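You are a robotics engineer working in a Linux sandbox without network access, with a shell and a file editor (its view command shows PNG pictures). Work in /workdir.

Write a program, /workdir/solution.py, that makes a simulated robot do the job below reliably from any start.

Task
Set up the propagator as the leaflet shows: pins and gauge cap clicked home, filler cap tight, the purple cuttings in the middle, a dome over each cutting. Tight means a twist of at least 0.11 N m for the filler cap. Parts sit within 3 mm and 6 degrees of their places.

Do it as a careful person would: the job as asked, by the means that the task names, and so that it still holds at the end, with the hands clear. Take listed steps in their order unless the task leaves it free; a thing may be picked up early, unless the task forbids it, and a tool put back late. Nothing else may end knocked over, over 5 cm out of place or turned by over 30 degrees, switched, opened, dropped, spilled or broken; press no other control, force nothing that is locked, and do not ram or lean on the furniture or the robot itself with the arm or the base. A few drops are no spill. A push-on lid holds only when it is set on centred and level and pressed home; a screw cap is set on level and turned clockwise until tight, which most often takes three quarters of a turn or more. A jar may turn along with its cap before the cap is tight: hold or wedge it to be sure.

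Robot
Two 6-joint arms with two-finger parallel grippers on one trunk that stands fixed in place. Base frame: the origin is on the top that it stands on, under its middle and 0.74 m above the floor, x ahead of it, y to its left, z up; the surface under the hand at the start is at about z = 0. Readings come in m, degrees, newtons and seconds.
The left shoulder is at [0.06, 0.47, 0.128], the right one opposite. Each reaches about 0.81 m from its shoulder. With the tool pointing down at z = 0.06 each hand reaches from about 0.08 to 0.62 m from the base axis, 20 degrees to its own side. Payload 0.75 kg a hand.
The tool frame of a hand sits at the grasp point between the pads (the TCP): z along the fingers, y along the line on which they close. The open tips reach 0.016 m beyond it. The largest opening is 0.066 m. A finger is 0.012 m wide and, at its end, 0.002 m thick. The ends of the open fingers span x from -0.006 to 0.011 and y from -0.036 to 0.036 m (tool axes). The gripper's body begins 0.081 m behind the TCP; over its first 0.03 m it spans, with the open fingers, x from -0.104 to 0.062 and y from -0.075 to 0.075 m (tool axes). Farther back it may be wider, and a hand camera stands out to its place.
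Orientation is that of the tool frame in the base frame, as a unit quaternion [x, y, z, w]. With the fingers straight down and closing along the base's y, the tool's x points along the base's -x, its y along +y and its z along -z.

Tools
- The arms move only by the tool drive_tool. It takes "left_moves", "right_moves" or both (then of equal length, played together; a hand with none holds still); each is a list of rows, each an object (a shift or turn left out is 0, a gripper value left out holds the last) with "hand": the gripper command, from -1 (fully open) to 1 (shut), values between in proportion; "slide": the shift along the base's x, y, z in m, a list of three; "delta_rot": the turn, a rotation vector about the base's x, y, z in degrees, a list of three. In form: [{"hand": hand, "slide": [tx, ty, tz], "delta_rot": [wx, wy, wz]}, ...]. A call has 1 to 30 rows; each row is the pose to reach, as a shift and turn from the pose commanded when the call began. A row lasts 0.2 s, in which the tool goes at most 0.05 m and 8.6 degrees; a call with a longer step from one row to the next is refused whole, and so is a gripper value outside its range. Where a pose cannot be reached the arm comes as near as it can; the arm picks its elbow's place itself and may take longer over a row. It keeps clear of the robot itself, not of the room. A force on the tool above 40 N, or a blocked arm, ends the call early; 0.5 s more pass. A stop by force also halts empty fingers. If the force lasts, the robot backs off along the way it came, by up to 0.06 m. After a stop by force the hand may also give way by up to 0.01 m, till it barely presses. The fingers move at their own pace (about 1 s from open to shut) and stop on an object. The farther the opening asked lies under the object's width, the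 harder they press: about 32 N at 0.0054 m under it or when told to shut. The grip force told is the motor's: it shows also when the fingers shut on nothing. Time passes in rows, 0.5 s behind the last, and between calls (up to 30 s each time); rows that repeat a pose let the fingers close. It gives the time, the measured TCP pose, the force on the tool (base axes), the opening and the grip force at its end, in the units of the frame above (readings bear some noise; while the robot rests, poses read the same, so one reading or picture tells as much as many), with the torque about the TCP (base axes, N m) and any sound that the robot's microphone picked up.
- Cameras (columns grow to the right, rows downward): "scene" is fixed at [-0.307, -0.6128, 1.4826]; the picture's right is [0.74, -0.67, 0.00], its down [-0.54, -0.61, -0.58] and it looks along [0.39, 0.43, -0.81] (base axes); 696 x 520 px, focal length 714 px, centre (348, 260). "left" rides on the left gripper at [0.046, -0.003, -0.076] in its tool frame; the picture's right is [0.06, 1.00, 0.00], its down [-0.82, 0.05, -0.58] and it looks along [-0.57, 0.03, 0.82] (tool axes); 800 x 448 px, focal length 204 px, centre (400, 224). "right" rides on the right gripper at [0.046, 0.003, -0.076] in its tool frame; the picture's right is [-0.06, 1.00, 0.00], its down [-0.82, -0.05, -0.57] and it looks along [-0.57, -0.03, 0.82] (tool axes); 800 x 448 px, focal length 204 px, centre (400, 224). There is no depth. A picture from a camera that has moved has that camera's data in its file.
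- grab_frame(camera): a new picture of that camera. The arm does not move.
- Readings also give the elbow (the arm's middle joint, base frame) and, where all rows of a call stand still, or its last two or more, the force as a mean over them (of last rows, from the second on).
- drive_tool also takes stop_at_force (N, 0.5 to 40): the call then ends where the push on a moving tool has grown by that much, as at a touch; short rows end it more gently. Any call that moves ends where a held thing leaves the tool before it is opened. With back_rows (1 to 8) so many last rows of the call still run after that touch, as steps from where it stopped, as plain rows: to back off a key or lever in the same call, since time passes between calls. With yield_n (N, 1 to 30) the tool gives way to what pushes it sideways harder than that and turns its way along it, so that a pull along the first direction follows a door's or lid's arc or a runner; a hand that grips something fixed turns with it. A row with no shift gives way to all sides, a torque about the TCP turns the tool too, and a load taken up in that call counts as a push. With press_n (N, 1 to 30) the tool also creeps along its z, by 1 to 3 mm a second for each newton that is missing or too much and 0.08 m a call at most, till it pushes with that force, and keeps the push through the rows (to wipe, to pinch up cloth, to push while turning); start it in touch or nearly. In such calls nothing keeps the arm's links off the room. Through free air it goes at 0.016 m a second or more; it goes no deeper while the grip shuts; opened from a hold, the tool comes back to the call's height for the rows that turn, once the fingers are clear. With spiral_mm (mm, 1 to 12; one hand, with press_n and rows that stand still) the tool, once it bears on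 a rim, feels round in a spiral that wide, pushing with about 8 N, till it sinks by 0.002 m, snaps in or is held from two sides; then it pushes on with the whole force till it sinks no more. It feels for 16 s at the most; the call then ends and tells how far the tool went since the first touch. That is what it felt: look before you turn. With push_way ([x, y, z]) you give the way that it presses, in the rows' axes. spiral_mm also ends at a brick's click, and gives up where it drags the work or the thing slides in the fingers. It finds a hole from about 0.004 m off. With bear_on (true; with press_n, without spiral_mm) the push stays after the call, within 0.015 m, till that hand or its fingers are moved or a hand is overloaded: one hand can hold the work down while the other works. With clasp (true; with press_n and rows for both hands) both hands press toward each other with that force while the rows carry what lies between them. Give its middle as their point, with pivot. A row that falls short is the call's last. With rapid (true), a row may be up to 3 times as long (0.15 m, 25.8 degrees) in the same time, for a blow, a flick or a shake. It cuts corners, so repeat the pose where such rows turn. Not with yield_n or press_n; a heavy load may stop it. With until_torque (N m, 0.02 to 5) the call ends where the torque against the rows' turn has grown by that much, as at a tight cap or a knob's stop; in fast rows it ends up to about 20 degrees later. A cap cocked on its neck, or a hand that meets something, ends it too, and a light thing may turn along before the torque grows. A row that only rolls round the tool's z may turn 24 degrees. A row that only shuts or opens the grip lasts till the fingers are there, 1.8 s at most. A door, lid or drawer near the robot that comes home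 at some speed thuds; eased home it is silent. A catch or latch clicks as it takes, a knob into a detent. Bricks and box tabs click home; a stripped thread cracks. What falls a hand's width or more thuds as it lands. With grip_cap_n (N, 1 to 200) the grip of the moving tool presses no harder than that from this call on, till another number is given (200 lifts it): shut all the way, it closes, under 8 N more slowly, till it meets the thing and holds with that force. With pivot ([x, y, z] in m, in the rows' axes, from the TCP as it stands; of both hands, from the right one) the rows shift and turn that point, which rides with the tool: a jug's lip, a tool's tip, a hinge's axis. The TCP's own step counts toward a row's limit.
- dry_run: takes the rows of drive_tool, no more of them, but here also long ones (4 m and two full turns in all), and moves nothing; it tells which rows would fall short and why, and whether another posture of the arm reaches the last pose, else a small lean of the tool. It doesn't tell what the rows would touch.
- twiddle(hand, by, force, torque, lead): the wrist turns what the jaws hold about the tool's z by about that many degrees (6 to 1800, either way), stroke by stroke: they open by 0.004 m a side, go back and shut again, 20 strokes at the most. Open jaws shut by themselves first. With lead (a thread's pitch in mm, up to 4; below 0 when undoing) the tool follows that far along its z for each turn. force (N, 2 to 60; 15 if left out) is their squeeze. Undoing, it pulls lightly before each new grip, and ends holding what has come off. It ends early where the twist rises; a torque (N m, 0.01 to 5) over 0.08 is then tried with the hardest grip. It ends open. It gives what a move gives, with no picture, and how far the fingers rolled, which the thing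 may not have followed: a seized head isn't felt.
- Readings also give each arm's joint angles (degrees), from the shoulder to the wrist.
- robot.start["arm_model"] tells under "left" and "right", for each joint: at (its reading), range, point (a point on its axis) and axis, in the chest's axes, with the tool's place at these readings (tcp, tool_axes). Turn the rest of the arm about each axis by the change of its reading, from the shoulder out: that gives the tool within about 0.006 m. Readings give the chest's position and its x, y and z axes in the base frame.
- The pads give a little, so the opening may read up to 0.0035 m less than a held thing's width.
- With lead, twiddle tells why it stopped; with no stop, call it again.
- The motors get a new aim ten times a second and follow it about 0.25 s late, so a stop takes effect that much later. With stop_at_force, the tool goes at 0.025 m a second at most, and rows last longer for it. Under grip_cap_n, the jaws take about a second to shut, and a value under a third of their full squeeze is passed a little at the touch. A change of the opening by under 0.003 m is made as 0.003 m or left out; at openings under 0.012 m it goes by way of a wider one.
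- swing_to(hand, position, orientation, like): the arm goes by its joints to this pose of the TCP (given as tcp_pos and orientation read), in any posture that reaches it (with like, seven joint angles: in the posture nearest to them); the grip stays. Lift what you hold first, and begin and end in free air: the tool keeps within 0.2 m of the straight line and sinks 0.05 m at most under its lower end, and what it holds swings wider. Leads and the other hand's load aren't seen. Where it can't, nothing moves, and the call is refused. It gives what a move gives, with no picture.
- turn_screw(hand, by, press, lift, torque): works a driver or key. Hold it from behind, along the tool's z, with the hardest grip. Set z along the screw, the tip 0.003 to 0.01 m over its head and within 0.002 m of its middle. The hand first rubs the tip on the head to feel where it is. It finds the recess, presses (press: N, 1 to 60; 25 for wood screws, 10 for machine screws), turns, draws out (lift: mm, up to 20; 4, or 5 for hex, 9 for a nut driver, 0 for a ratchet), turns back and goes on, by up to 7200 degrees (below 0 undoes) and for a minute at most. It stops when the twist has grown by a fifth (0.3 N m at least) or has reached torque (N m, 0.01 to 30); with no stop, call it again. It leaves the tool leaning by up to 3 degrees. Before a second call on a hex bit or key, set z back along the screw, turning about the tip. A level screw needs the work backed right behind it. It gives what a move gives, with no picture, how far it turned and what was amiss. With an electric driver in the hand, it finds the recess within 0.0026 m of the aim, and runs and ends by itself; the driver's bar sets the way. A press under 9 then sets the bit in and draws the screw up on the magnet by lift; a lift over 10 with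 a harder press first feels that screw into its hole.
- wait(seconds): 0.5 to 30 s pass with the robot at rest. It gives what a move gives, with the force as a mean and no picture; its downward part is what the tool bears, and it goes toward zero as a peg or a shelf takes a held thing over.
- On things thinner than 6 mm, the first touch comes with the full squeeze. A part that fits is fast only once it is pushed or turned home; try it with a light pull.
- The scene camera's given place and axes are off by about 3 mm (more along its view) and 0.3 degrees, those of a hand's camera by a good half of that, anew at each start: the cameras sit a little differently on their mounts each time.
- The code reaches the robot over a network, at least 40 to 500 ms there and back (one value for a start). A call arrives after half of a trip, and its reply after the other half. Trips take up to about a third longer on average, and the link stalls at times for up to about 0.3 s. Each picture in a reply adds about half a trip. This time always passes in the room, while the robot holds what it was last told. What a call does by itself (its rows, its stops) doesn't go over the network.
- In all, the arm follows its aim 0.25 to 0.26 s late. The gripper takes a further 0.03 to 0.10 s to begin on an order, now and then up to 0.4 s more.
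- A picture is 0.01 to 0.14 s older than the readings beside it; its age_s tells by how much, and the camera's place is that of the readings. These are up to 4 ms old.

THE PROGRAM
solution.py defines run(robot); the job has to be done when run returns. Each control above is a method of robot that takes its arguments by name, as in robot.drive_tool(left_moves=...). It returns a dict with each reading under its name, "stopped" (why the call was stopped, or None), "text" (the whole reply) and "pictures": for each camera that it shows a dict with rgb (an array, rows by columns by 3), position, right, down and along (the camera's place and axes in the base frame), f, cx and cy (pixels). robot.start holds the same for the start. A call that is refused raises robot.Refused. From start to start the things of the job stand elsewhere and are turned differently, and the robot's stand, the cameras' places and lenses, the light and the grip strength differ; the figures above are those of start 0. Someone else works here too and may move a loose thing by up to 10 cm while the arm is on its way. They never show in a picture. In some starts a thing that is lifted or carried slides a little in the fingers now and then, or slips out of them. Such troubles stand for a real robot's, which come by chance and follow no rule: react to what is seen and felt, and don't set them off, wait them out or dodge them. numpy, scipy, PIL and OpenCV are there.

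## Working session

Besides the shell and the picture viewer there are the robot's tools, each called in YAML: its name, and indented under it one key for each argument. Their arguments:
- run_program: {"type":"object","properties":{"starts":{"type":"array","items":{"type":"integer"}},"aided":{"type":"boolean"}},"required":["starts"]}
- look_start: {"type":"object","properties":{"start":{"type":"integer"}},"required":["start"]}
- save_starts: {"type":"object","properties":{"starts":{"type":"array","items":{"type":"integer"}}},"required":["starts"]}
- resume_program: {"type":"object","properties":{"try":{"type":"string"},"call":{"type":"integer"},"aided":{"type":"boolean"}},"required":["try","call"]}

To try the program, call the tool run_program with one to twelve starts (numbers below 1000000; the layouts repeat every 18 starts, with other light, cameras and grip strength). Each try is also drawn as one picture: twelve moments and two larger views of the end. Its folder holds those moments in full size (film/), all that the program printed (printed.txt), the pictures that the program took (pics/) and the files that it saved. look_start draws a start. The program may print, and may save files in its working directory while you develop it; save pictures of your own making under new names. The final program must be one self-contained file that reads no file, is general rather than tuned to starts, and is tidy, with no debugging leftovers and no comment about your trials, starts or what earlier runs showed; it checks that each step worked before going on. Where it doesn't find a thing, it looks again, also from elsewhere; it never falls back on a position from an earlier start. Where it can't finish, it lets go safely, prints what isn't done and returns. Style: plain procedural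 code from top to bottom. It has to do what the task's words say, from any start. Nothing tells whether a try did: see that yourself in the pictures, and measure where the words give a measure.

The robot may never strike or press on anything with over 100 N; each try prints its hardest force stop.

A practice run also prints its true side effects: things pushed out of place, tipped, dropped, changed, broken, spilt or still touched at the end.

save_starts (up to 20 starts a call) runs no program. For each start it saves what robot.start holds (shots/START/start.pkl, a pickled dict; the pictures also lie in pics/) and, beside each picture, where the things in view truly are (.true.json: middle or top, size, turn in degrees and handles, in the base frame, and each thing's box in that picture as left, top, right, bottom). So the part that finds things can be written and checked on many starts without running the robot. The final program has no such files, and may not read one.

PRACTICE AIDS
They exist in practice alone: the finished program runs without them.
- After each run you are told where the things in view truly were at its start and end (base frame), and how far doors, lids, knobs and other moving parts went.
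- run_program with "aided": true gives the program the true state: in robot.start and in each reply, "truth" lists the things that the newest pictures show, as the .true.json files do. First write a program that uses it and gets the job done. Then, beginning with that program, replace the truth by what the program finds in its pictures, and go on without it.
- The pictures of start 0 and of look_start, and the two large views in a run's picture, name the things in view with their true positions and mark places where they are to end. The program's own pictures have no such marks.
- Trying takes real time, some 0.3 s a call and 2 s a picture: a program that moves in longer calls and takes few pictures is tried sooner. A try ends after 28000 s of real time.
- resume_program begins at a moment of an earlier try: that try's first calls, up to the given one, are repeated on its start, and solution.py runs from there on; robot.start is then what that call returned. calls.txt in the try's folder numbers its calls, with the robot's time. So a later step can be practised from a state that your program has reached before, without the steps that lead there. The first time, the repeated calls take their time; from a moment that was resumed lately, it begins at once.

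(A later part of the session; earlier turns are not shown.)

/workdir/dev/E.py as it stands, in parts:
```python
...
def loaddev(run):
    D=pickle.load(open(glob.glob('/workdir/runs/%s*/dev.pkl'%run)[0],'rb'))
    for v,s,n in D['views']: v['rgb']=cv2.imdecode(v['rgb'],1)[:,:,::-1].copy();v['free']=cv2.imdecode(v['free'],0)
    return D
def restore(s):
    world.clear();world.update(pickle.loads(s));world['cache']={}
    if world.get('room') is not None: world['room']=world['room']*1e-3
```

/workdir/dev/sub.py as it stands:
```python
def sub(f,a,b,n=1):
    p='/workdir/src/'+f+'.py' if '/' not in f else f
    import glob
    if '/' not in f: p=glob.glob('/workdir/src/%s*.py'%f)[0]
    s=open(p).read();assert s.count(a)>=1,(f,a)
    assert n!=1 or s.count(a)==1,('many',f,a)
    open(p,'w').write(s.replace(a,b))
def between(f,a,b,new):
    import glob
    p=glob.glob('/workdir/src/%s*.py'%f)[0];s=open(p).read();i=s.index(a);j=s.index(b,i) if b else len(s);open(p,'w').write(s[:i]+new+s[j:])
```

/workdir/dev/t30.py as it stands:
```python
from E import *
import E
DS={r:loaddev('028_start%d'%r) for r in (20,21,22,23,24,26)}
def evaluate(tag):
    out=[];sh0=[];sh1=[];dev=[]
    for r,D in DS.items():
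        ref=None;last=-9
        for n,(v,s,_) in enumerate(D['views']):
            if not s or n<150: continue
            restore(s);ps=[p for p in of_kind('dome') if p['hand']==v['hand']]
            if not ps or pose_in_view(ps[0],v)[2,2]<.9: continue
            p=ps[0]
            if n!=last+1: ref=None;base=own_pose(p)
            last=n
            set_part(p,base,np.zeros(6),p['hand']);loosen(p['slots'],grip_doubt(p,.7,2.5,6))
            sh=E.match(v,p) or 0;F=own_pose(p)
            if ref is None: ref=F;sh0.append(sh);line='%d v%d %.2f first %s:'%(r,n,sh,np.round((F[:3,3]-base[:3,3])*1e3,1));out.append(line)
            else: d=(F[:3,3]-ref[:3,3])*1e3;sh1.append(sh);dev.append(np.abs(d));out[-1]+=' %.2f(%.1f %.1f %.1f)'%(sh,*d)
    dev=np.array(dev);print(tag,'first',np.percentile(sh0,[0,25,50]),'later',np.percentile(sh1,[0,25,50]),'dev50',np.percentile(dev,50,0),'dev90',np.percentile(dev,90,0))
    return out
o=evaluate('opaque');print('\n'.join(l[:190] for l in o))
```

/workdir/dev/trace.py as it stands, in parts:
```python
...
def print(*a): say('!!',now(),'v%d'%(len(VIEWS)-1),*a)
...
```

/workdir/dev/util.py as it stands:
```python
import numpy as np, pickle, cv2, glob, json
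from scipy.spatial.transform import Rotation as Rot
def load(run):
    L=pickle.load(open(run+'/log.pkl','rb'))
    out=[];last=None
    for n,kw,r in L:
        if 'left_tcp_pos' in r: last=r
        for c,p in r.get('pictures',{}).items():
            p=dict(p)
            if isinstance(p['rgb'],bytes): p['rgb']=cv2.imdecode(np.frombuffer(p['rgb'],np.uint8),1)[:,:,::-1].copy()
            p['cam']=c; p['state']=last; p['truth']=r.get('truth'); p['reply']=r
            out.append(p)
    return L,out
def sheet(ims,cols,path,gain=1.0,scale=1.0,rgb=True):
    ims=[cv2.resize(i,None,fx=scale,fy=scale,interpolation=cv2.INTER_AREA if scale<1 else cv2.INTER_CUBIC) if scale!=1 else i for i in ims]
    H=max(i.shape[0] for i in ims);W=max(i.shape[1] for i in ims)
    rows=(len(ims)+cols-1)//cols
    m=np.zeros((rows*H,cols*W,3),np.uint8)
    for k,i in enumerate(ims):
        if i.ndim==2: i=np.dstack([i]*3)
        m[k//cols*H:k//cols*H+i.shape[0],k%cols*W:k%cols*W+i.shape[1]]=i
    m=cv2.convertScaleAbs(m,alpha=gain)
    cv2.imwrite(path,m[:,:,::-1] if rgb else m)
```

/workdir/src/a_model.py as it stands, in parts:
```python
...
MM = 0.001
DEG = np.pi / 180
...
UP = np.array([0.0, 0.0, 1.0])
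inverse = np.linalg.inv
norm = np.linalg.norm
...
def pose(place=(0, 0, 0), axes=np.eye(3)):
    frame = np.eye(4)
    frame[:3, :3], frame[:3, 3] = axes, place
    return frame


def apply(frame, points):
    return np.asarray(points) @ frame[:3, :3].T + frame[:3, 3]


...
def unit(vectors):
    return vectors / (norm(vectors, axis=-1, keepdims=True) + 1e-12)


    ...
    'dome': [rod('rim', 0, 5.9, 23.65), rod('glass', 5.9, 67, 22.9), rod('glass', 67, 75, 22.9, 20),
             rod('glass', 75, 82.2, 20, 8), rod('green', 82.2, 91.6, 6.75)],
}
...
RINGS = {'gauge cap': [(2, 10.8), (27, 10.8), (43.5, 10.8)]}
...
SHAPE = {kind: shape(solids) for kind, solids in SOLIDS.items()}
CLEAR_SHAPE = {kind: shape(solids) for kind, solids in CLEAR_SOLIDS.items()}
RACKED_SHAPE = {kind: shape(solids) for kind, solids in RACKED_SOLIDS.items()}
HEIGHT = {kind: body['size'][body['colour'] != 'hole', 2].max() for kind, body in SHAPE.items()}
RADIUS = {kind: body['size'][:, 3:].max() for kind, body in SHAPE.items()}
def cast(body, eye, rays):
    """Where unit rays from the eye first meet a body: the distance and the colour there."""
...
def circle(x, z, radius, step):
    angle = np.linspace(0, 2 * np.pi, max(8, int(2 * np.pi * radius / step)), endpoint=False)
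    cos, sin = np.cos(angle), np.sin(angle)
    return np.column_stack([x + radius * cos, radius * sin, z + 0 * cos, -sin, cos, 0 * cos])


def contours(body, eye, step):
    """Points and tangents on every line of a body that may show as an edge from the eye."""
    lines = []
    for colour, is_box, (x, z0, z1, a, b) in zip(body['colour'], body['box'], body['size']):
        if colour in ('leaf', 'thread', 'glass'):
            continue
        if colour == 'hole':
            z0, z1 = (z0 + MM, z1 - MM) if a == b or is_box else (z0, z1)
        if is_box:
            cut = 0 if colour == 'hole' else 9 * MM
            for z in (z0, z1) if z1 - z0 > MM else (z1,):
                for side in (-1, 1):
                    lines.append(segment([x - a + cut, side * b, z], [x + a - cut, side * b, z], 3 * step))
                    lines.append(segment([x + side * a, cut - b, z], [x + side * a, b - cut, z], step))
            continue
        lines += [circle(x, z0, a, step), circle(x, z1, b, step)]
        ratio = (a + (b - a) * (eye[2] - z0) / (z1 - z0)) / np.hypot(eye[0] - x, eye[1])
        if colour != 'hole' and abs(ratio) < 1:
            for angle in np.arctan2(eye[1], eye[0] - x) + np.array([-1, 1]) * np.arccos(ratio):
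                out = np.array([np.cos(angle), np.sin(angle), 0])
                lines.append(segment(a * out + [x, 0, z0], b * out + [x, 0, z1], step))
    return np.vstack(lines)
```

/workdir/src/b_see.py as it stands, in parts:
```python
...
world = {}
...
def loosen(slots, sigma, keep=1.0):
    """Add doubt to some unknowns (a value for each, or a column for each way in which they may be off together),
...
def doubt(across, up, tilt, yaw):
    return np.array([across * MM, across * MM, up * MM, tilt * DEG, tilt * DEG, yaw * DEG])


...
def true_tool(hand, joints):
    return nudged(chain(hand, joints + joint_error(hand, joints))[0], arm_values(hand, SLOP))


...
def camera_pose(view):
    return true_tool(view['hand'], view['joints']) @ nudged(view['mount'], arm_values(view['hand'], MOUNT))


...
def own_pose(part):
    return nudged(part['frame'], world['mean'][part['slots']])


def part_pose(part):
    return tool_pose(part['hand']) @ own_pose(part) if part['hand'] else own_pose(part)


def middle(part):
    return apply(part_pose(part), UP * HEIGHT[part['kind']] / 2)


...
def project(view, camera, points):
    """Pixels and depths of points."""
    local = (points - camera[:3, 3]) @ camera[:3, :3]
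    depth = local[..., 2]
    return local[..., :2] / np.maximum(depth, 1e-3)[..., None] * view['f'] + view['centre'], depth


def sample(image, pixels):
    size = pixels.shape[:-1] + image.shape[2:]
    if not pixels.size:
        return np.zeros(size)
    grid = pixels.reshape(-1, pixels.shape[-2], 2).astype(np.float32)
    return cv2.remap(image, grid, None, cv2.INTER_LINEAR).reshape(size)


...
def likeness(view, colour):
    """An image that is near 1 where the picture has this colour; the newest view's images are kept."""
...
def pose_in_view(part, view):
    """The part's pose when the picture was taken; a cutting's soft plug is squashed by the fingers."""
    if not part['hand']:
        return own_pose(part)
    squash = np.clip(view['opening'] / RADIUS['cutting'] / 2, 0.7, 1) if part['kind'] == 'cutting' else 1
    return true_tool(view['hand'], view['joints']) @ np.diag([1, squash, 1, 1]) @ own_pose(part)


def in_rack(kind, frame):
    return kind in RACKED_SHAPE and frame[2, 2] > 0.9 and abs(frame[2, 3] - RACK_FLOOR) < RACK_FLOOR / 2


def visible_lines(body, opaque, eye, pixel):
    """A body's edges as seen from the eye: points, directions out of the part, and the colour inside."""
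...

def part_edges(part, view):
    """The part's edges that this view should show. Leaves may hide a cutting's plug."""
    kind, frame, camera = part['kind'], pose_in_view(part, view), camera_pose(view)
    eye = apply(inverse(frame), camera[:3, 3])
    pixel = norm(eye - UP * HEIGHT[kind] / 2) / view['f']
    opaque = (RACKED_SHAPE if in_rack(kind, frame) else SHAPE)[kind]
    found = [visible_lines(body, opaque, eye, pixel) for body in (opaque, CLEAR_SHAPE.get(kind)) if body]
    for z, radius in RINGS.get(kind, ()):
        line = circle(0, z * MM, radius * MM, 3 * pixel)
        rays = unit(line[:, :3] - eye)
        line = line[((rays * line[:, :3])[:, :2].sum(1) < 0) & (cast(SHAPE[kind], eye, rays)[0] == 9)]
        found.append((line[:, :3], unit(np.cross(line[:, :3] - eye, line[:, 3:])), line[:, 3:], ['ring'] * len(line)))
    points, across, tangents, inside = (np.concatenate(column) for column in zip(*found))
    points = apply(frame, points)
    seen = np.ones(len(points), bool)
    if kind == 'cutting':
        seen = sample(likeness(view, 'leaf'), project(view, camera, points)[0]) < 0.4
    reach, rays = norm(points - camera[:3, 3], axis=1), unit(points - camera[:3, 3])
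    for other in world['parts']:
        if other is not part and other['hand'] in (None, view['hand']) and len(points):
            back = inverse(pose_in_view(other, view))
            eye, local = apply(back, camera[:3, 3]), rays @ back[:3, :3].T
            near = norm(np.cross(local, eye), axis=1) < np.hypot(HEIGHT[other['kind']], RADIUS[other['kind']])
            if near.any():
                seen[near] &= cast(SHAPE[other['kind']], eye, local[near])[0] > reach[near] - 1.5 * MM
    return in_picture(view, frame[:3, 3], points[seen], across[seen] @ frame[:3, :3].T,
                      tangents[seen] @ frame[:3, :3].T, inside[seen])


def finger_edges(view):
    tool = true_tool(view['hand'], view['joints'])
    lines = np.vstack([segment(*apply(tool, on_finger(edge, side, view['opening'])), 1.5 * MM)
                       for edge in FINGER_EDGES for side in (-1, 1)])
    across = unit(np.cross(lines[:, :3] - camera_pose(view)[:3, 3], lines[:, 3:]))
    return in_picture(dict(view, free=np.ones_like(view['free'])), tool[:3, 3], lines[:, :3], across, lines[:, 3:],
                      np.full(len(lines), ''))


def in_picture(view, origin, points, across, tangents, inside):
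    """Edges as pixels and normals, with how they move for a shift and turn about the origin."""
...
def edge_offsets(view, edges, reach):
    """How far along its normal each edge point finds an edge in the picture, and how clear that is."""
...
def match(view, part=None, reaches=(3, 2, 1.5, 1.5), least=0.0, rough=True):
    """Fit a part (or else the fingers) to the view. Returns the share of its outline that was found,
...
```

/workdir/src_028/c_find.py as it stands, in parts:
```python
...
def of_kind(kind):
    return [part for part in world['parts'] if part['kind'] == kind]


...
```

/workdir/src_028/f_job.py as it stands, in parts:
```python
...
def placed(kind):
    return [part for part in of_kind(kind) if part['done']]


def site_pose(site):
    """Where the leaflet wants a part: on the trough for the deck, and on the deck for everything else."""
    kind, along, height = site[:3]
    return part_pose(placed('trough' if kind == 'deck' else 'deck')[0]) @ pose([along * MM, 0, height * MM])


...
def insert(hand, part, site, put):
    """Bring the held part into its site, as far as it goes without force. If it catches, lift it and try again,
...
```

View /workdir/v/a.png

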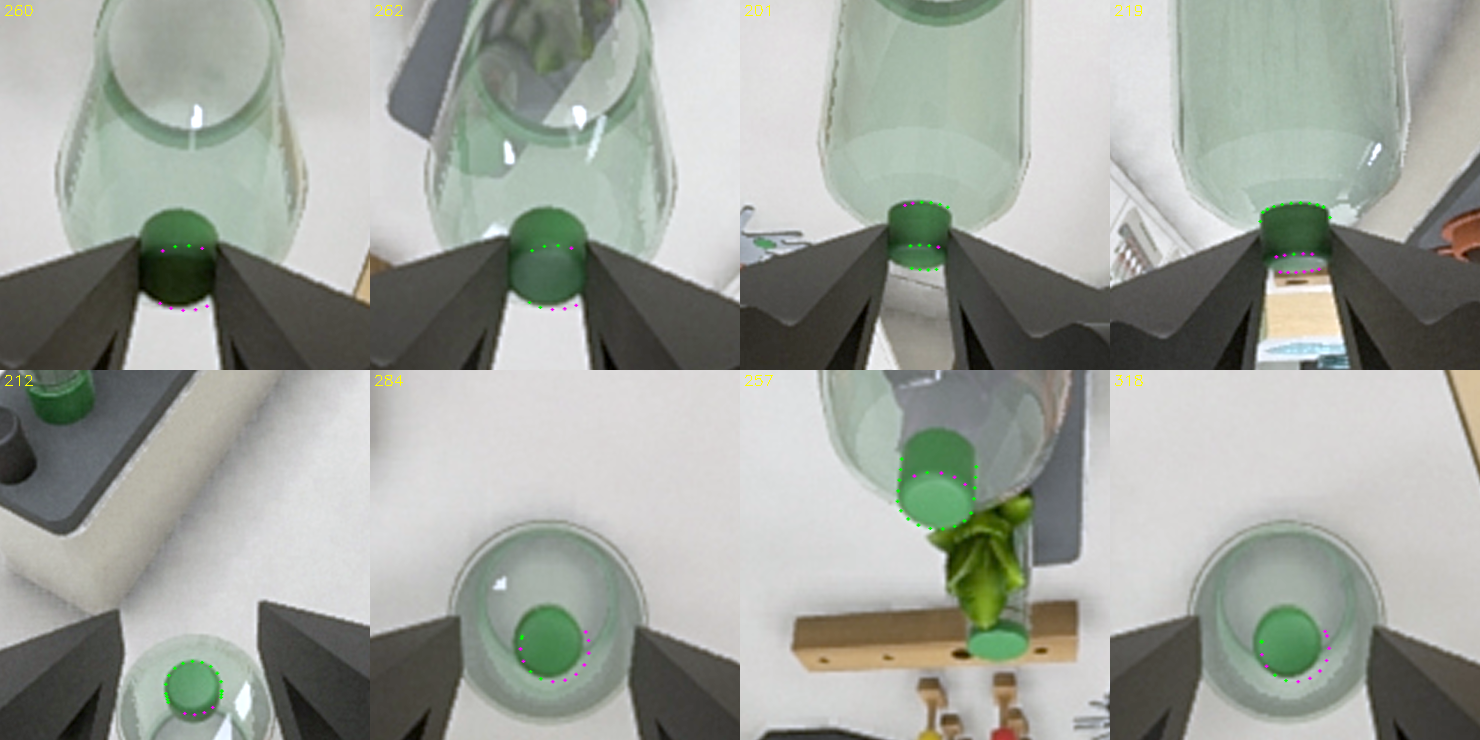

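```bash
cd /workdir/dev && export OPENBLAS_NUM_THREADS=1; sed -i "s/rod('glass', 75, 82.2, 20, 8)/rod('glass', 75, 80, 20, 12)/" ../src/a_model.py; python t30.py | cut -c1-170; python show.py 028_start23 4 370 260:dome:80:50 264:dome:80:50 201:dome:150:50 219:dome:150:50 212:dome:80:60 284:dome:62:60 257:dome:120:80 330:dome:80:50
```

```text
opaque first [0.   0.72 0.93] later [0.   0.72 0.84] dev50 [0.48 0.24 0.49] dev90 [4.29 1.25 2.47]
20 v171 0.98 first [-1.1 -0.2  1.7]: 0.96(0.3 -0.0 0.2) 0.88(0.4 0.8 0.1) 0.88(-0.3 0.2 0.0) 0.92(1.8 -0.0 0.5)
20 v179 0.97 first [-1.2 -0.2  1.7]: 0.96(0.4 -0.3 0.1) 0.94(0.1 -0.2 -0.2) 0.82(0.1 0.2 0.3) 0.89(1.8 0.1 0.3)
20 v187 0.98 first [-1.2 -0.   1.8]: 0.91(0.0 -0.2 -0.0) 0.96(0.2 -0.2 -0.2) 0.76(1.0 1.6 -0.3) 0.86(-0.8 0.3 0.0)
20 v195 0.96 first [-1.3 -0.   2.1]: 0.87(0.4 0.1 0.0) 0.95(0.8 -0.0 -0.0) 0.88(0.1 0.7 -0.2) 0.83(1.2 0.1 -0.1)
21 v189 0.96 first [-0.5  0.5  0.6]: 0.98(0.1 -0.3 0.2) 0.98(0.1 -0.1 -0.3) 0.98(-0.0 -0.4 -0.3) 0.85(1.5 -0.8 0.3)
21 v197 0.95 first [-0.   0.2 -0. ]: 0.97(-0.2 0.0 -0.6) 0.96(-0.1 -0.4 -0.3) 0.87(-0.1 0.3 -0.2) 0.84(-0.0 -0.5 -0.0) 0.86(1.1 -0.5 -0.1)
21 v211 0.97 first [ 0.  -0.   0.1]: 0.98(0.5 -0.2 0.4) 0.99(0.4 0.2 0.5) 0.86(0.1 0.3 0.3) 0.90(0.6 0.3 0.6) 0.96(0.3 0.3 0.5)
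21 v220 0.95 first [-0.5 -0.   0.4]: 0.99(0.7 0.2 0.1) 0.96(0.6 0.1 0.2) 0.98(0.5 0.0 0.1) 0.95(0.7 -0.2 0.1)
22 v178 0.94 first [-0.   0.   0.1]: 0.99(0.1 -0.3 -0.4) 0.99(0.1 -0.1 -0.4) 0.99(-0.2 -0.2 -0.1) 0.99(-0.1 -0.1 -0.0) 0.82(-0.4 -0.7 -0.0)
22 v187 0.99 first [-1.3  0.4  0.8]: 1.00(0.3 -0.0 0.2) 0.99(-0.0 -0.1 0.2) 0.92(-0.3 -0.2 0.5) 0.82(-0.6 -0.3 0.3) 0.84(1.9 -0.2 -0.4)
22 v196 0.97 first [-0.1  0.  -0.2]: 0.98(-0.0 -0.3 -0.1) 0.99(0.0 -0.1 0.4) 0.92(-0.2 -0.4 0.4) 0.89(-0.4 -0.5 0.4) 0.90(-0.2 -0.1 0.0)
22 v205 0.98 first [-0.1  0.  -0. ]: 0.82(0.4 -0.3 0.0) 0.95(-0.1 -0.5 0.1) 0.98(-0.1 -0.4 0.1) 0.93(-0.5 -0.5 0.0) 0.92(0.4 -0.2 0.1)
23 v168 0.90 first [-0.9 -0.   2. ]: 0.97(0.1 -0.4 0.1) 0.88(-0.1 -0.5 0.2) 0.87(0.0 -0.3 0.2) 0.90(-0.2 -0.3 0.0)
23 v180 0.93 first [-0.3 -0.4  0.3]: 0.80(0.6 -0.1 0.3) 0.83(0.3 -0.2 0.0) 0.78(0.1 0.0 0.4) 0.75(-0.2 0.2 0.9) 0.75(0.3 0.1 -1.3) 0.73(-0.6 -0.1 -1.1) 0.55(-0.8 -0.1 -1.
23 v201 0.81 first [-0.1 -0.   0.2]: 0.78(-0.2 -0.1 0.1) 0.78(0.1 -0.3 0.1)
23 v219 0.87 first [ 2.8 -0.  -3. ]: 0.99(-2.8 -0.1 3.5) 0.85(-1.0 0.0 0.9)
23 v237 0.92 first [-1.4  0.3  1.7]: 0.85(0.5 -0.4 -0.6) 0.93(0.4 -0.1 -0.1)
23 v250 0.80 first [-0.1  0.1  0.8]: 0.87(0.1 0.2 0.2) 0.70(0.0 -0.0 -0.3) 0.98(0.5 -0.2 -0.8) 0.92(1.2 -1.4 -1.0) 0.94(1.0 -1.8 -1.6) 0.92(1.2 -2.0 -1.4)
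23 v260 0.57 first [-0.4 -0.4  0.3]: 0.84(0.5 -0.3 0.7) 0.84(0.7 -0.4 0.8) 0.64(0.4 -1.0 1.7) 0.66(0.1 -1.0 1.4) 0.75(-2.7 -0.8 2.1) 0.61(-1.8 -0.1 2.0) 0.73(-1.4 -0.5 2.
23 v291 0.66 first [-0.  -0.   0.1]: 0.70(0.3 0.0 0.3) 0.78(0.7 -0.1 0.8) 0.85(0.6 0.2 0.8) 0.87(0.1 -0.3 1.0) 0.91(-2.9 -0.3 1.7) 0.83(-1.7 0.2 1.0) 0.80(-1.4 0.1 1.4) 0
23 v325 0.72 first [-1.5  0.   0.3]: 0.74(0.7 -0.0 0.3) 0.76(0.9 0.1 0.8) 0.32(0.6 0.1 -0.6) 0.48(0.2 0.1 0.4) 0.63(7.8 -1.3 -5.8) 0.86(7.6 -1.4 -5.7) 0.59(7.2 -1.3 -6.4)
24 v196 0.99 first [-1.2 -0.1  1.9]: 0.88(-0.1 -0.1 -0.5) 0.96(-0.1 -0.4 -0.4) 0.99(-0.4 -0.5 -0.7) 0.96(-0.7 -0.2 -0.6)
24 v204 0.99 first [-1.2 -0.1  1.5]: 0.88(-0.1 0.2 -0.6) 0.81(0.8 -0.5 -0.4) 0.90(-0.2 -0.2 -0.4) 0.90(-0.5 -0.3 -0.3)
24 v212 0.94 first [-1.6 -0.1  2.6]: 0.97(0.0 -0.1 -0.1) 0.95(-0.3 -0.1 -0.5) 0.90(-0.8 0.2 -0.1) 0.94(-0.8 -1.0 0.2) 0.71(-3.5 -0.0 1.1)
24 v221 0.75 first [-1.5 -0.1  0.8]: 0.80(0.2 0.1 0.5) 0.89(0.1 -0.0 0.5) 0.62(-1.3 -0.6 0.5) 0.77(-2.0 -0.6 1.7) 0.88(-2.5 0.0 1.2)
24 v237 0.99 first [-1.6  0.   2. ]: 0.71(-0.3 -0.2 0.6) 0.89(-0.3 -0.1 0.5) 0.94(-1.6 -0.8 0.9) 0.92(0.6 -0.1 0.1)
26 v174 0.77 first [-1.1  0.1  1.8]: 0.81(0.2 -0.5 -0.2) 0.81(0.1 -0.6 0.2) 0.83(0.1 0.4 0.8) 0.83(0.1 0.2 0.8) 0.83(0.5 0.4 0.9)
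26 v183 0.96 first [-0.8  0.1  1.7]: 0.94(-0.3 -0.3 5.6)
26 v191 0.86 first [-1.4 -0.1  2.9]: 0.84(0.2 0.1 0.3) 0.76(0.0 -0.2 1.0) 0.64(-0.3 -0.0 0.9) 0.70(2.3 0.3 -0.1)
26 v200 0.47 first [-7.6  0.4 -9.4]:
26 v209 0.96 first [ 0.1  0.4 -0.6]:
26 v222 0.47 first [10.6  0.2 14.8]:
26 v247 0.66 first [-9.3 -0.  -7.5]:
26 v264 0.00 first [0. 0. 0.]:
26 v273 0.00 first [0. 0. 0.]: 0.00(0.0 0.0 0.0) 0.00(0.0 0.0 0.0) 0.00(0.0 0.0 0.0) 0.00(0.0 0.0 0.0) 0.00(0.0 0.0 0.0) 0.00(0.0 0.0 0.0) 0.85(3.0 -0.1 4.7) 0.00(0.0 0.0
26 v287 0.67 first [-1.6  0.   0.7]: 0.77(0.1 0.0 2.6) 0.73(0.0 -0.2 1.5) 0.60(0.6 0.9 2.5) 0.51(1.3 1.2 2.3) 0.53(0.1 0.5 1.7) 0.57(-0.5 0.7 1.8) 0.64(-1.1 0.4 -0.1)
26 v319 0.62 first [-1.5  0.1  0.9]: 0.84(0.3 0.5 2.4) 0.86(0.5 0.6 2.5) 0.64(0.3 -0.6 -1.4) 0.63(-0.6 -0.6 -2.6) 0.54(1.1 -1.2 -9.7)
```

View /workdir/v/a.png

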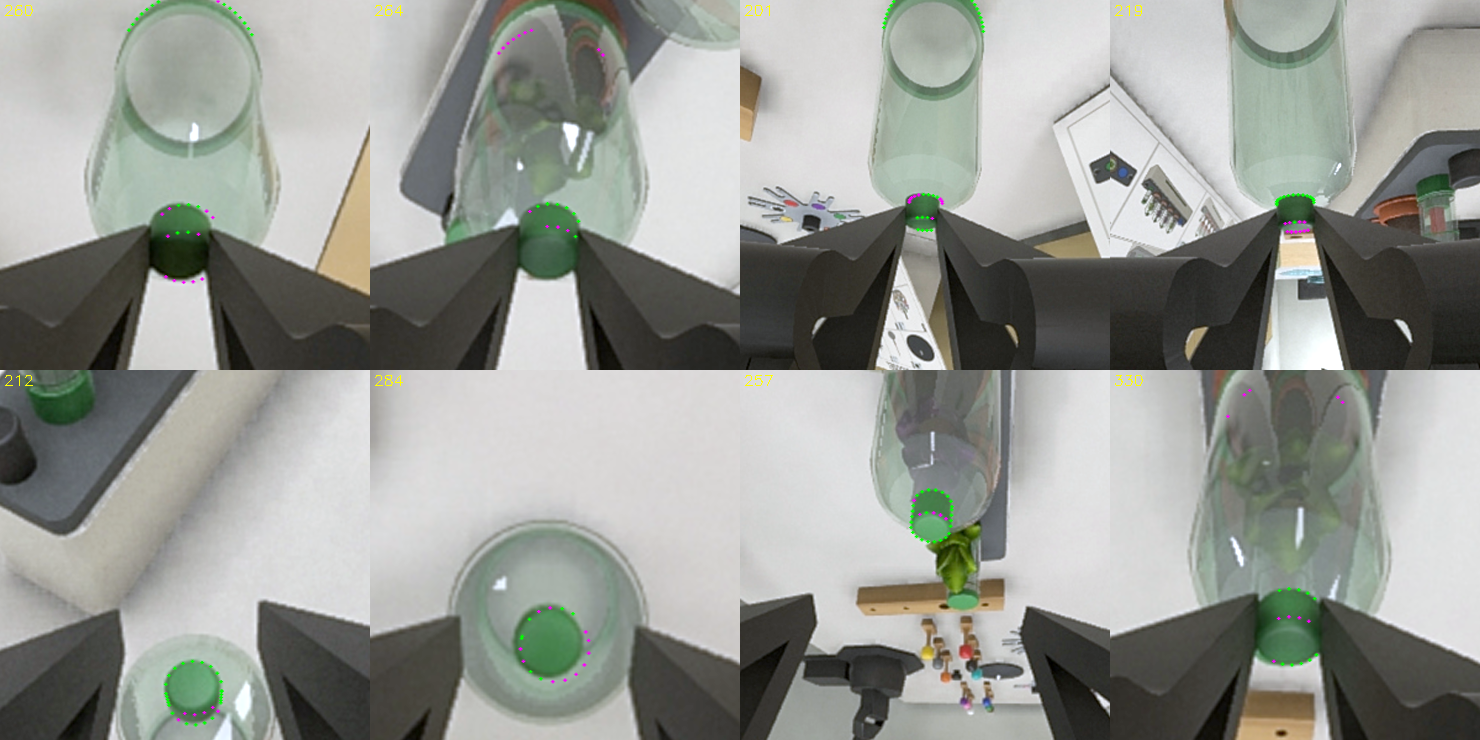

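```bash
cd /workdir/dev && export OPENBLAS_NUM_THREADS=1; cat > t31.py <<'EOF'
from E import *
import E
rows=[];sh=[]
for r in (20,21,22,23,24,26):
    D=loaddev('028_start%d'%r)
    for n,(v,s,_) in enumerate(D['views']):
        if not s or n<28: continue
        restore(s)
        for p in of_kind('dome'):
            F=own_pose(p);C=camera_pose(v)
            if p['hand'] or F[2,2]<.99 or F[2,3]>.003 or norm(middle(p)-C[:3,3])>.2: continue
            loosen(p['slots'],doubt(1,.05,.05,.1));s_=E.match(v,p)
            if not s_: continue
            sh.append(s_)
            if s_<.7: continue
            e=part_edges(p,v);off,cl=edge_offsets(v,e,1.5);L=apply(inverse(own_pose(p)),e['points'])*1e3;px=norm(e['points']-camera_pose(v)[:3,3],axis=1)*0+project(v,camera_pose(v),e['points'])[1]/v['f']*1e3
            eye=apply(inverse(own_pose(p)),C[:3,3]);front=(L[:,:2]@unit(eye[:2]))/norm(L[:,:2],axis=1)
            for k in range(len(L)):
                if cl[k]>.7: rows.append((L[k,2],front[k],off[k]*px[k],px[k],e['inside'][k]!='',eye[2]/norm(eye)))
R=np.array(rows);print(len(sh),np.percentile(sh,[5,25,50]))
for name,z0,z1 in (('rim0',-1,.5),('rimside',.5,5.5),('rimtop',5.5,7),('knob0',82,82.5),('knobside',82.5,91),('knobtop',91,92)):
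    for fn,f0,f1 in (('front',.6,1.1),('side',-.6,.6),('back',-1.1,-.6)):
        m=(R[:,0]>z0)&(R[:,0]<z1)&(R[:,1]>f0)&(R[:,1]<f1)&(R[:,4]>0)
        if m.sum()>20: print(name,fn,m.sum(),'%.2f +- %.2f'%(np.median(R[m,2]),R[m,2].std()),'px %.2f'%R[m,3].mean())
EOF
python t31.py
```

```text
214 [0.76 0.95 0.99]
rim0 front 2549 -0.08 +- 0.17 px 0.77
rim0 side 665 0.06 +- 0.19 px 0.76
knob0 front 781 -0.04 +- 0.13 px 0.50
knob0 side 520 0.02 +- 0.12 px 0.51
knobside side 1089 0.07 +- 0.12 px 0.50
knobtop side 639 -0.08 +- 0.19 px 0.50
knobtop back 610 -0.06 +- 0.17 px 0.50
```

```bash
cd /workdir/dev && export OPENBLAS_NUM_THREADS=1; cat > t32.py <<'EOF'
from E import *
import E
rows=[]
for r in (20,21,22,23,24,26):
    D=loaddev('028_start%d'%r)
    for n,(v,s,_) in enumerate(D['views']):
        if not s or n<34: continue
        restore(s)
        if not placed('deck'): continue
        d=placed('deck')[0];T=true_tool(v['hand'],v['joints']);held=[p for p in world['parts'] if p['hand']]
        L=apply(inverse(own_pose(d)),T[:3,3])
        if abs(L[1])>.03 or abs(L[0])>.2: continue
        e=part_edges(d,v);loosen(d['slots'],doubt(.3,.05,.02,.1));sh=E.match(v,d,rough=False)
        rows.append((len(e['pixels']),round(sh or -1,2),r,n,held[0]['kind'] if held else '',int(np.arccos(-T[2,2])/DEG)))
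rows.sort();print(len(rows),np.percentile([r[0] for r in rows],[5,25,50]));print(rows[:30]);print(sorted(rows,key=lambda r:r[1])[:40])
EOF
python t32.py; cat t26.py
```

```text
677 [13. 27. 47.]
[(0, -1, 23, 238, 'dome', 50), (5, -1, 26, 222, 'dome', 49), (5, -1, 26, 264, 'dome', 42), (5, -1, 26, 288, 'dome', 15), (5, -1, 26, 289, 'dome', 15), (6, -1, 26, 293, 'dome', 9), (7, -1, 23, 202, 'dome', 41), (7, -1, 23, 274, 'dome', 9), (8, -1, 23, 220, 'dome', 50), (8, -1, 23, 337, 'dome', 17), (8, -1, 24, 225, 'dome', 8), (8, -1, 26, 209, 'dome', 42), (9, -1, 21, 198, 'dome', 0), (9, -1, 21, 199, 'dome', 0), (9, -1, 23, 327, 'dome', 14), (9, -1, 23, 336, 'dome', 17), (9, -1, 24, 205, 'dome', 0), (10, -1, 23, 251, 'dome', 42), (10, -1, 23, 328, 'dome', 14), (10, -1, 23, 329, 'dome', 14), (10, -1, 23, 332, 'dome', 15), (10, -1, 23, 335, 'dome', 16), (10, -1, 23, 339, 'dome', 16), (10, -1, 26, 320, 'dome', 15), (10, -1, 26, 321, 'dome', 15), (10, -1, 26, 323, 'dome', 15), (11, -1, 23, 252, 'dome', 42), (11, -1, 23, 326, 'dome', 14), (11, -1, 23, 333, 'dome', 16), (11, -1, 23, 334, 'dome', 16)]
[(0, -1, 23, 238, 'dome', 50), (5, -1, 26, 222, 'dome', 49), (5, -1, 26, 264, 'dome', 42), (5, -1, 26, 288, 'dome', 15), (5, -1, 26, 289, 'dome', 15), (6, -1, 26, 293, 'dome', 9), (7, -1, 23, 202, 'dome', 41), (7, -1, 23, 274, 'dome', 9), (8, -1, 23, 220, 'dome', 50), (8, -1, 23, 337, 'dome', 17), (8, -1, 24, 225, 'dome', 8), (8, -1, 26, 209, 'dome', 42), (9, -1, 21, 198, 'dome', 0), (9, -1, 21, 199, 'dome', 0), (9, -1, 23, 327, 'dome', 14), (9, -1, 23, 336, 'dome', 17), (9, -1, 24, 205, 'dome', 0), (10, -1, 23, 251, 'dome', 42), (10, -1, 23, 328, 'dome', 14), (10, -1, 23, 329, 'dome', 14), (10, -1, 23, 332, 'dome', 15), (10, -1, 23, 335, 'dome', 16), (10, -1, 23, 339, 'dome', 16), (10, -1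, 26, 320, 'dome', 15), (10, -1, 26, 321, 'dome', 15), (10, -1, 26, 323, 'dome', 15), (11, -1, 23, 252, 'dome', 42), (11, -1, 23, 326, 'dome', 14), (11, -1, 23, 333, 'dome', 16), (11, -1, 23, 334, 'dome', 16), (11, -1, 23, 338, 'dome', 16), (11, -1, 26, 322, 'dome', 15), (11, -1, 26, 324, 'dome', 15), (13, -1, 26, 291, 'dome', 15), (60, np.float64(0.34), 26, 216, '', 0), (61, np.float64(0.52), 26, 229, '', 0), (129, np.float64(0.63), 20, 128, 'pot', 30), (108, np.float64(0.66), 23, 125, 'pot', 30), (53, np.float64(0.68), 23, 172, 'dome', 0), (39, np.float64(0.69), 22, 45, 'pin', 48)]
from E import *
from t5 import roomimg
# offline survey on dev runs: t26.py RUN_startS ...
def truth(s):
    seen={}
    for x in sorted(glob.glob(f'/workdir/shots/{s%18}/pics/*.true.json')):
        d=json.load(open(x))
        for t in (d if isinstance(d,list) else d.get('things',d.get('truth',[]))): seen[(t['name'],tuple(t['centre']))]=t
    return list(seen.values())
def check(T):
    o=[]
    for p in world['parts']:
        c=[t for t in T if KIND.get(t['name'],t['name'])==p['kind'] or p['kind'] in t['name'] and p['kind'] in('pin','filler cap','gauge cap')];m=middle(p);F=part_pose(p)
        t=min(c,key=lambda t:norm(t['centre']-m)) if c else None
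        if t and norm(m-t['centre'])<.02:
            e=(m-t['centre'])*1e3
            o.append('%s%s q%.2f(%.0f %.0f %.0f)'%(p['kind'],'' if p['purple']==('purple' in t['name']) else ' WRONGCOLOUR',p['quality'],*e)+(' yaw %.1f'%((np.arctan2(F[1,0],F[0,0])/DEG-t['yaw']+180)%360-180) if p['kind'] in('deck','trough') else ''))
        else: o.append('%s q%.2f AT %s'%(p['kind'],p['quality'],np.round(m*1e3).astype(int)))
    print('; '.join(sorted(o)),'MISSING',missing_kinds())
if __name__=='__main__':
  for run in sys.argv[1:]:
    D=loaddev(run);s=int(run.split('start')[1]);reset_world();V=[v[0] for v in D['views'][:28]]
    for v in V: mask_fingers(v)
    t=time.time();understand(V);print(run,round(time.time()-t));check(truth(s))
    for h in HANDS: print(' ',h,arm_values(h,OFFSET)/DEG,arm_values(h,FLEX)/DEG,arm_values(h,MOUNT)*1e3)
    world['cache']={};pickle.dump(dict(world),open('/tmp/u_%s.pkl'%run,'wb'));cv2.imwrite('/tmp/room_%s.png'%run,roomimg()[:,:,::-1])
```

```bash
cd /workdir/dev && export OPENBLAS_NUM_THREADS=1; cat > /tmp/p1.py <<'EOF'
import sys;sys.path.insert(0,'/workdir/dev')
from sub import *
between('b_','def part_edges','def finger_edges','''def unhidden_lines(part, frame, view):
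    """The edges that this view should show of a part at this pose. Leaves may hide a cutting's plug."""
    kind, camera = part['kind'], camera_pose(view)
    eye = apply(inverse(frame), camera[:3, 3])
    pixel = norm(eye - UP * HEIGHT[kind] / 2) / view['f']
    opaque = (RACKED_SHAPE if in_rack(kind, frame) else SHAPE)[kind]
    found = [visible_lines(body, opaque, eye, pixel) for body in (opaque, CLEAR_SHAPE.get(kind)) if body]
    for z, radius in RINGS.get(kind, ()):
        line = circle(0, z * MM, radius * MM, 3 * pixel)
        rays = unit(line[:, :3] - eye)
        line = line[((rays * line[:, :3])[:, :2].sum(1) < 0) & (cast(SHAPE[kind], eye, rays)[0] == 9)]
        found.append((line[:, :3], unit(np.cross(line[:, :3] - eye, line[:, 3:])), line[:, 3:], ['ring'] * len(line)))
    points, across, tangents, inside = (np.concatenate(column) for column in zip(*found))
    points = apply(frame, points)
    seen = np.ones(len(points), bool)
    if kind == 'cutting':
        seen = sample(likeness(view, 'leaf'), project(view, camera, points)[0]) < 0.4
    reach, rays = norm(points - camera[:3, 3], axis=1), unit(points - camera[:3, 3])
    for other in world['parts']:
        if other is not part and other['hand'] in (None, view['hand']) and len(points):
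            back = inverse(pose_in_view(other, view))
            eye, local = apply(back, camera[:3, 3]), rays @ back[:3, :3].T
            near = norm(np.cross(local, eye), axis=1) < np.hypot(HEIGHT[other['kind']], RADIUS[other['kind']])
            if near.any():
                seen[near] &= cast(SHAPE[other['kind']], eye, local[near])[0] > reach[near] - 1.5 * MM
    return points[seen], across[seen] @ frame[:3, :3].T, tangents[seen] @ frame[:3, :3].T, inside[seen]


def seat(site):
    return pose([site[1] * MM, 0, site[2] * MM])


def part_edges(part, view):
    """The part's edges in a view. Those of the pots and the tube in the deck count as the deck's own."""
    frame = pose_in_view(part, view)
    found = [unhidden_lines(part, frame, view)]
    for other in world['parts']:
        if part['kind'] == 'deck' and other['done'] and other['kind'] in ('pot', 'tube'):
            found.append([column[::2] for column in unhidden_lines(other, frame @ seat(other['site']), view)])
    return in_picture(view, frame[:3, 3], *(np.concatenate(column) for column in zip(*found)))


''')
sub('a_',"[x + a - cut, side * b, z], 3 * step))","[x + a - cut, side * b, z], 2 * step))")
sub('f_',"""    kind, along, height = site[:3]
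    return part_pose(placed('trough' if kind == 'deck' else 'deck')[0]) @ pose([along * MM, 0, height * MM])""",
"""    return part_pose(placed('trough' if site[0] == 'deck' else 'deck')[0]) @ seat(site)""")
EOF
python /tmp/p1.py; time python t32.py;  python show.py 028_start23 3 500 262:deck:150:50 264:deck:150:50 327:deck:150:50 251:deck 150:deck:200:30 160:deck:200:30
```

```text
677 [ 35.  92. 129.]
[(0, -1, 23, 238, 'dome', 50), (10, -1, 23, 220, 'dome', 50), (13, -1, 26, 264, 'dome', 42), (16, np.float64(0.63), 23, 202, 'dome', 41), (16, np.float64(1.0), 23, 252, 'dome', 42), (20, np.float64(0.51), 23, 337, 'dome', 17), (20, np.float64(0.56), 23, 336, 'dome', 17), (20, np.float64(0.74), 23, 251, 'dome', 42), (21, np.float64(0.5), 23, 335, 'dome', 16), (22, np.float64(0.52), 23, 332, 'dome', 15), (22, np.float64(0.95), 23, 54, '', 0), (23, np.float64(0.43), 23, 334, 'dome', 16), (24, np.float64(0.37), 26, 222, 'dome', 49), (24, np.float64(0.57), 23, 333, 'dome', 16), (25, np.float64(0.57), 23, 339, 'dome', 16), (25, np.float64(0.92), 26, 46, '', 0), (26, np.float64(0.6), 26, 324, 'dome', 15), (26, np.float64(0.74), 26, 323, 'dome', 15), (26, np.float64(0.93), 20, 71, '', 0), (27, np.float64(0.91), 23, 329, 'dome', 14), (29, np.float64(0.58), 23, 338, 'dome', 16), (29, np.float64(0.86), 26, 63, '', 0), (30, np.float64(0.18), 26, 293, 'dome', 9), (30, np.float64(0.47), 26, 209, 'dome', 42), (30, np.float64(0.69), 22, 211, '', 30), (30, np.float64(0.86), 23, 328, 'dome', 14), (31, np.float64(0.86), 22, 67, '', 0), (32, np.float64(0.7), 21, 221, 'dome', 42), (32, np.float64(0.74), 23, 340, '', 16), (32, np.float64(0.76), 26, 322, 'dome', 15)]
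[(0, -1, 23, 238, 'dome', 50), (10, -1, 23, 220, 'dome', 50), (13, -1, 26, 264, 'dome', 42), (30, np.float64(0.18), 26, 293, 'dome', 9), (123, np.float64(0.22), 26, 216, '', 0), (35, np.float64(0.24), 24, 225, 'dome', 8), (121, np.float64(0.35), 26, 229, '', 0), (24, np.float64(0.37), 26, 222, 'dome', 49), (37, np.float64(0.39), 23, 274, 'dome', 9), (23, np.float64(0.43), 23, 334, 'dome', 16), (30, np.float64(0.47), 26, 209, 'dome', 42), (65, np.float64(0.48), 23, 330, 'dome', 16), (98, np.float64(0.49), 23, 297, 'dome', 10), (21, np.float64(0.5), 23, 335, 'dome', 16), (90, np.float64(0.5), 23, 311, 'dome', 8), (91, np.float64(0.5), 23, 302, 'dome', 8), (95, np.float64(0.5), 23, 303, 'dome', 9), (99, np.float64(0.5), 23, 298, 'dome', 10), (20, np.float64(0.51), 23, 337, 'dome', 17), (59, np.float64(0.51), 26, 292, 'dome', 9), (92, np.float64(0.51), 23, 305, 'dome', 8), (94, np.float64(0.51), 23, 301, 'dome', 9), (96, np.float64(0.51), 23, 308, 'dome', 8), (22, np.float64(0.52), 23, 332, 'dome', 15), (58, np.float64(0.52), 23, 272, 'dome', 10), (75, np.float64(0.52), 26, 291, 'dome', 15), (89, np.float64(0.52), 23, 296, 'dome', 9), (91, np.float64(0.52), 23, 304, 'dome', 9), (92, np.float64(0.52), 23, 300, 'dome', 9), (96, np.float64(0.52), 23, 306, 'dome', 8), (96, np.float64(0.52), 23, 309, 'dome', 8), (96, np.float64(0.53), 23, 307, 'dome', 8), (98, np.float64(0.53), 23, 310, 'dome', 8), (47, np.float64(0.54), 23, 268, 'dome', 9), (60, np.float64(0.54), 23, 331, 'dome', 16), (71, np.float64(0.54), 26, 273, 'dome', 42), (74, np.float64(0.54), 20, 191, 'dome', 0), (83, np.float64(0.54), 24, 242, '', 14), (59, np.float64(0.55), 23, 269, 'dome', 10), (20, np.float64(0.56), 23, 336, 'dome', 17)]
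real	2m8.769s
user	2m7.323s
sys	0m1.364s
```

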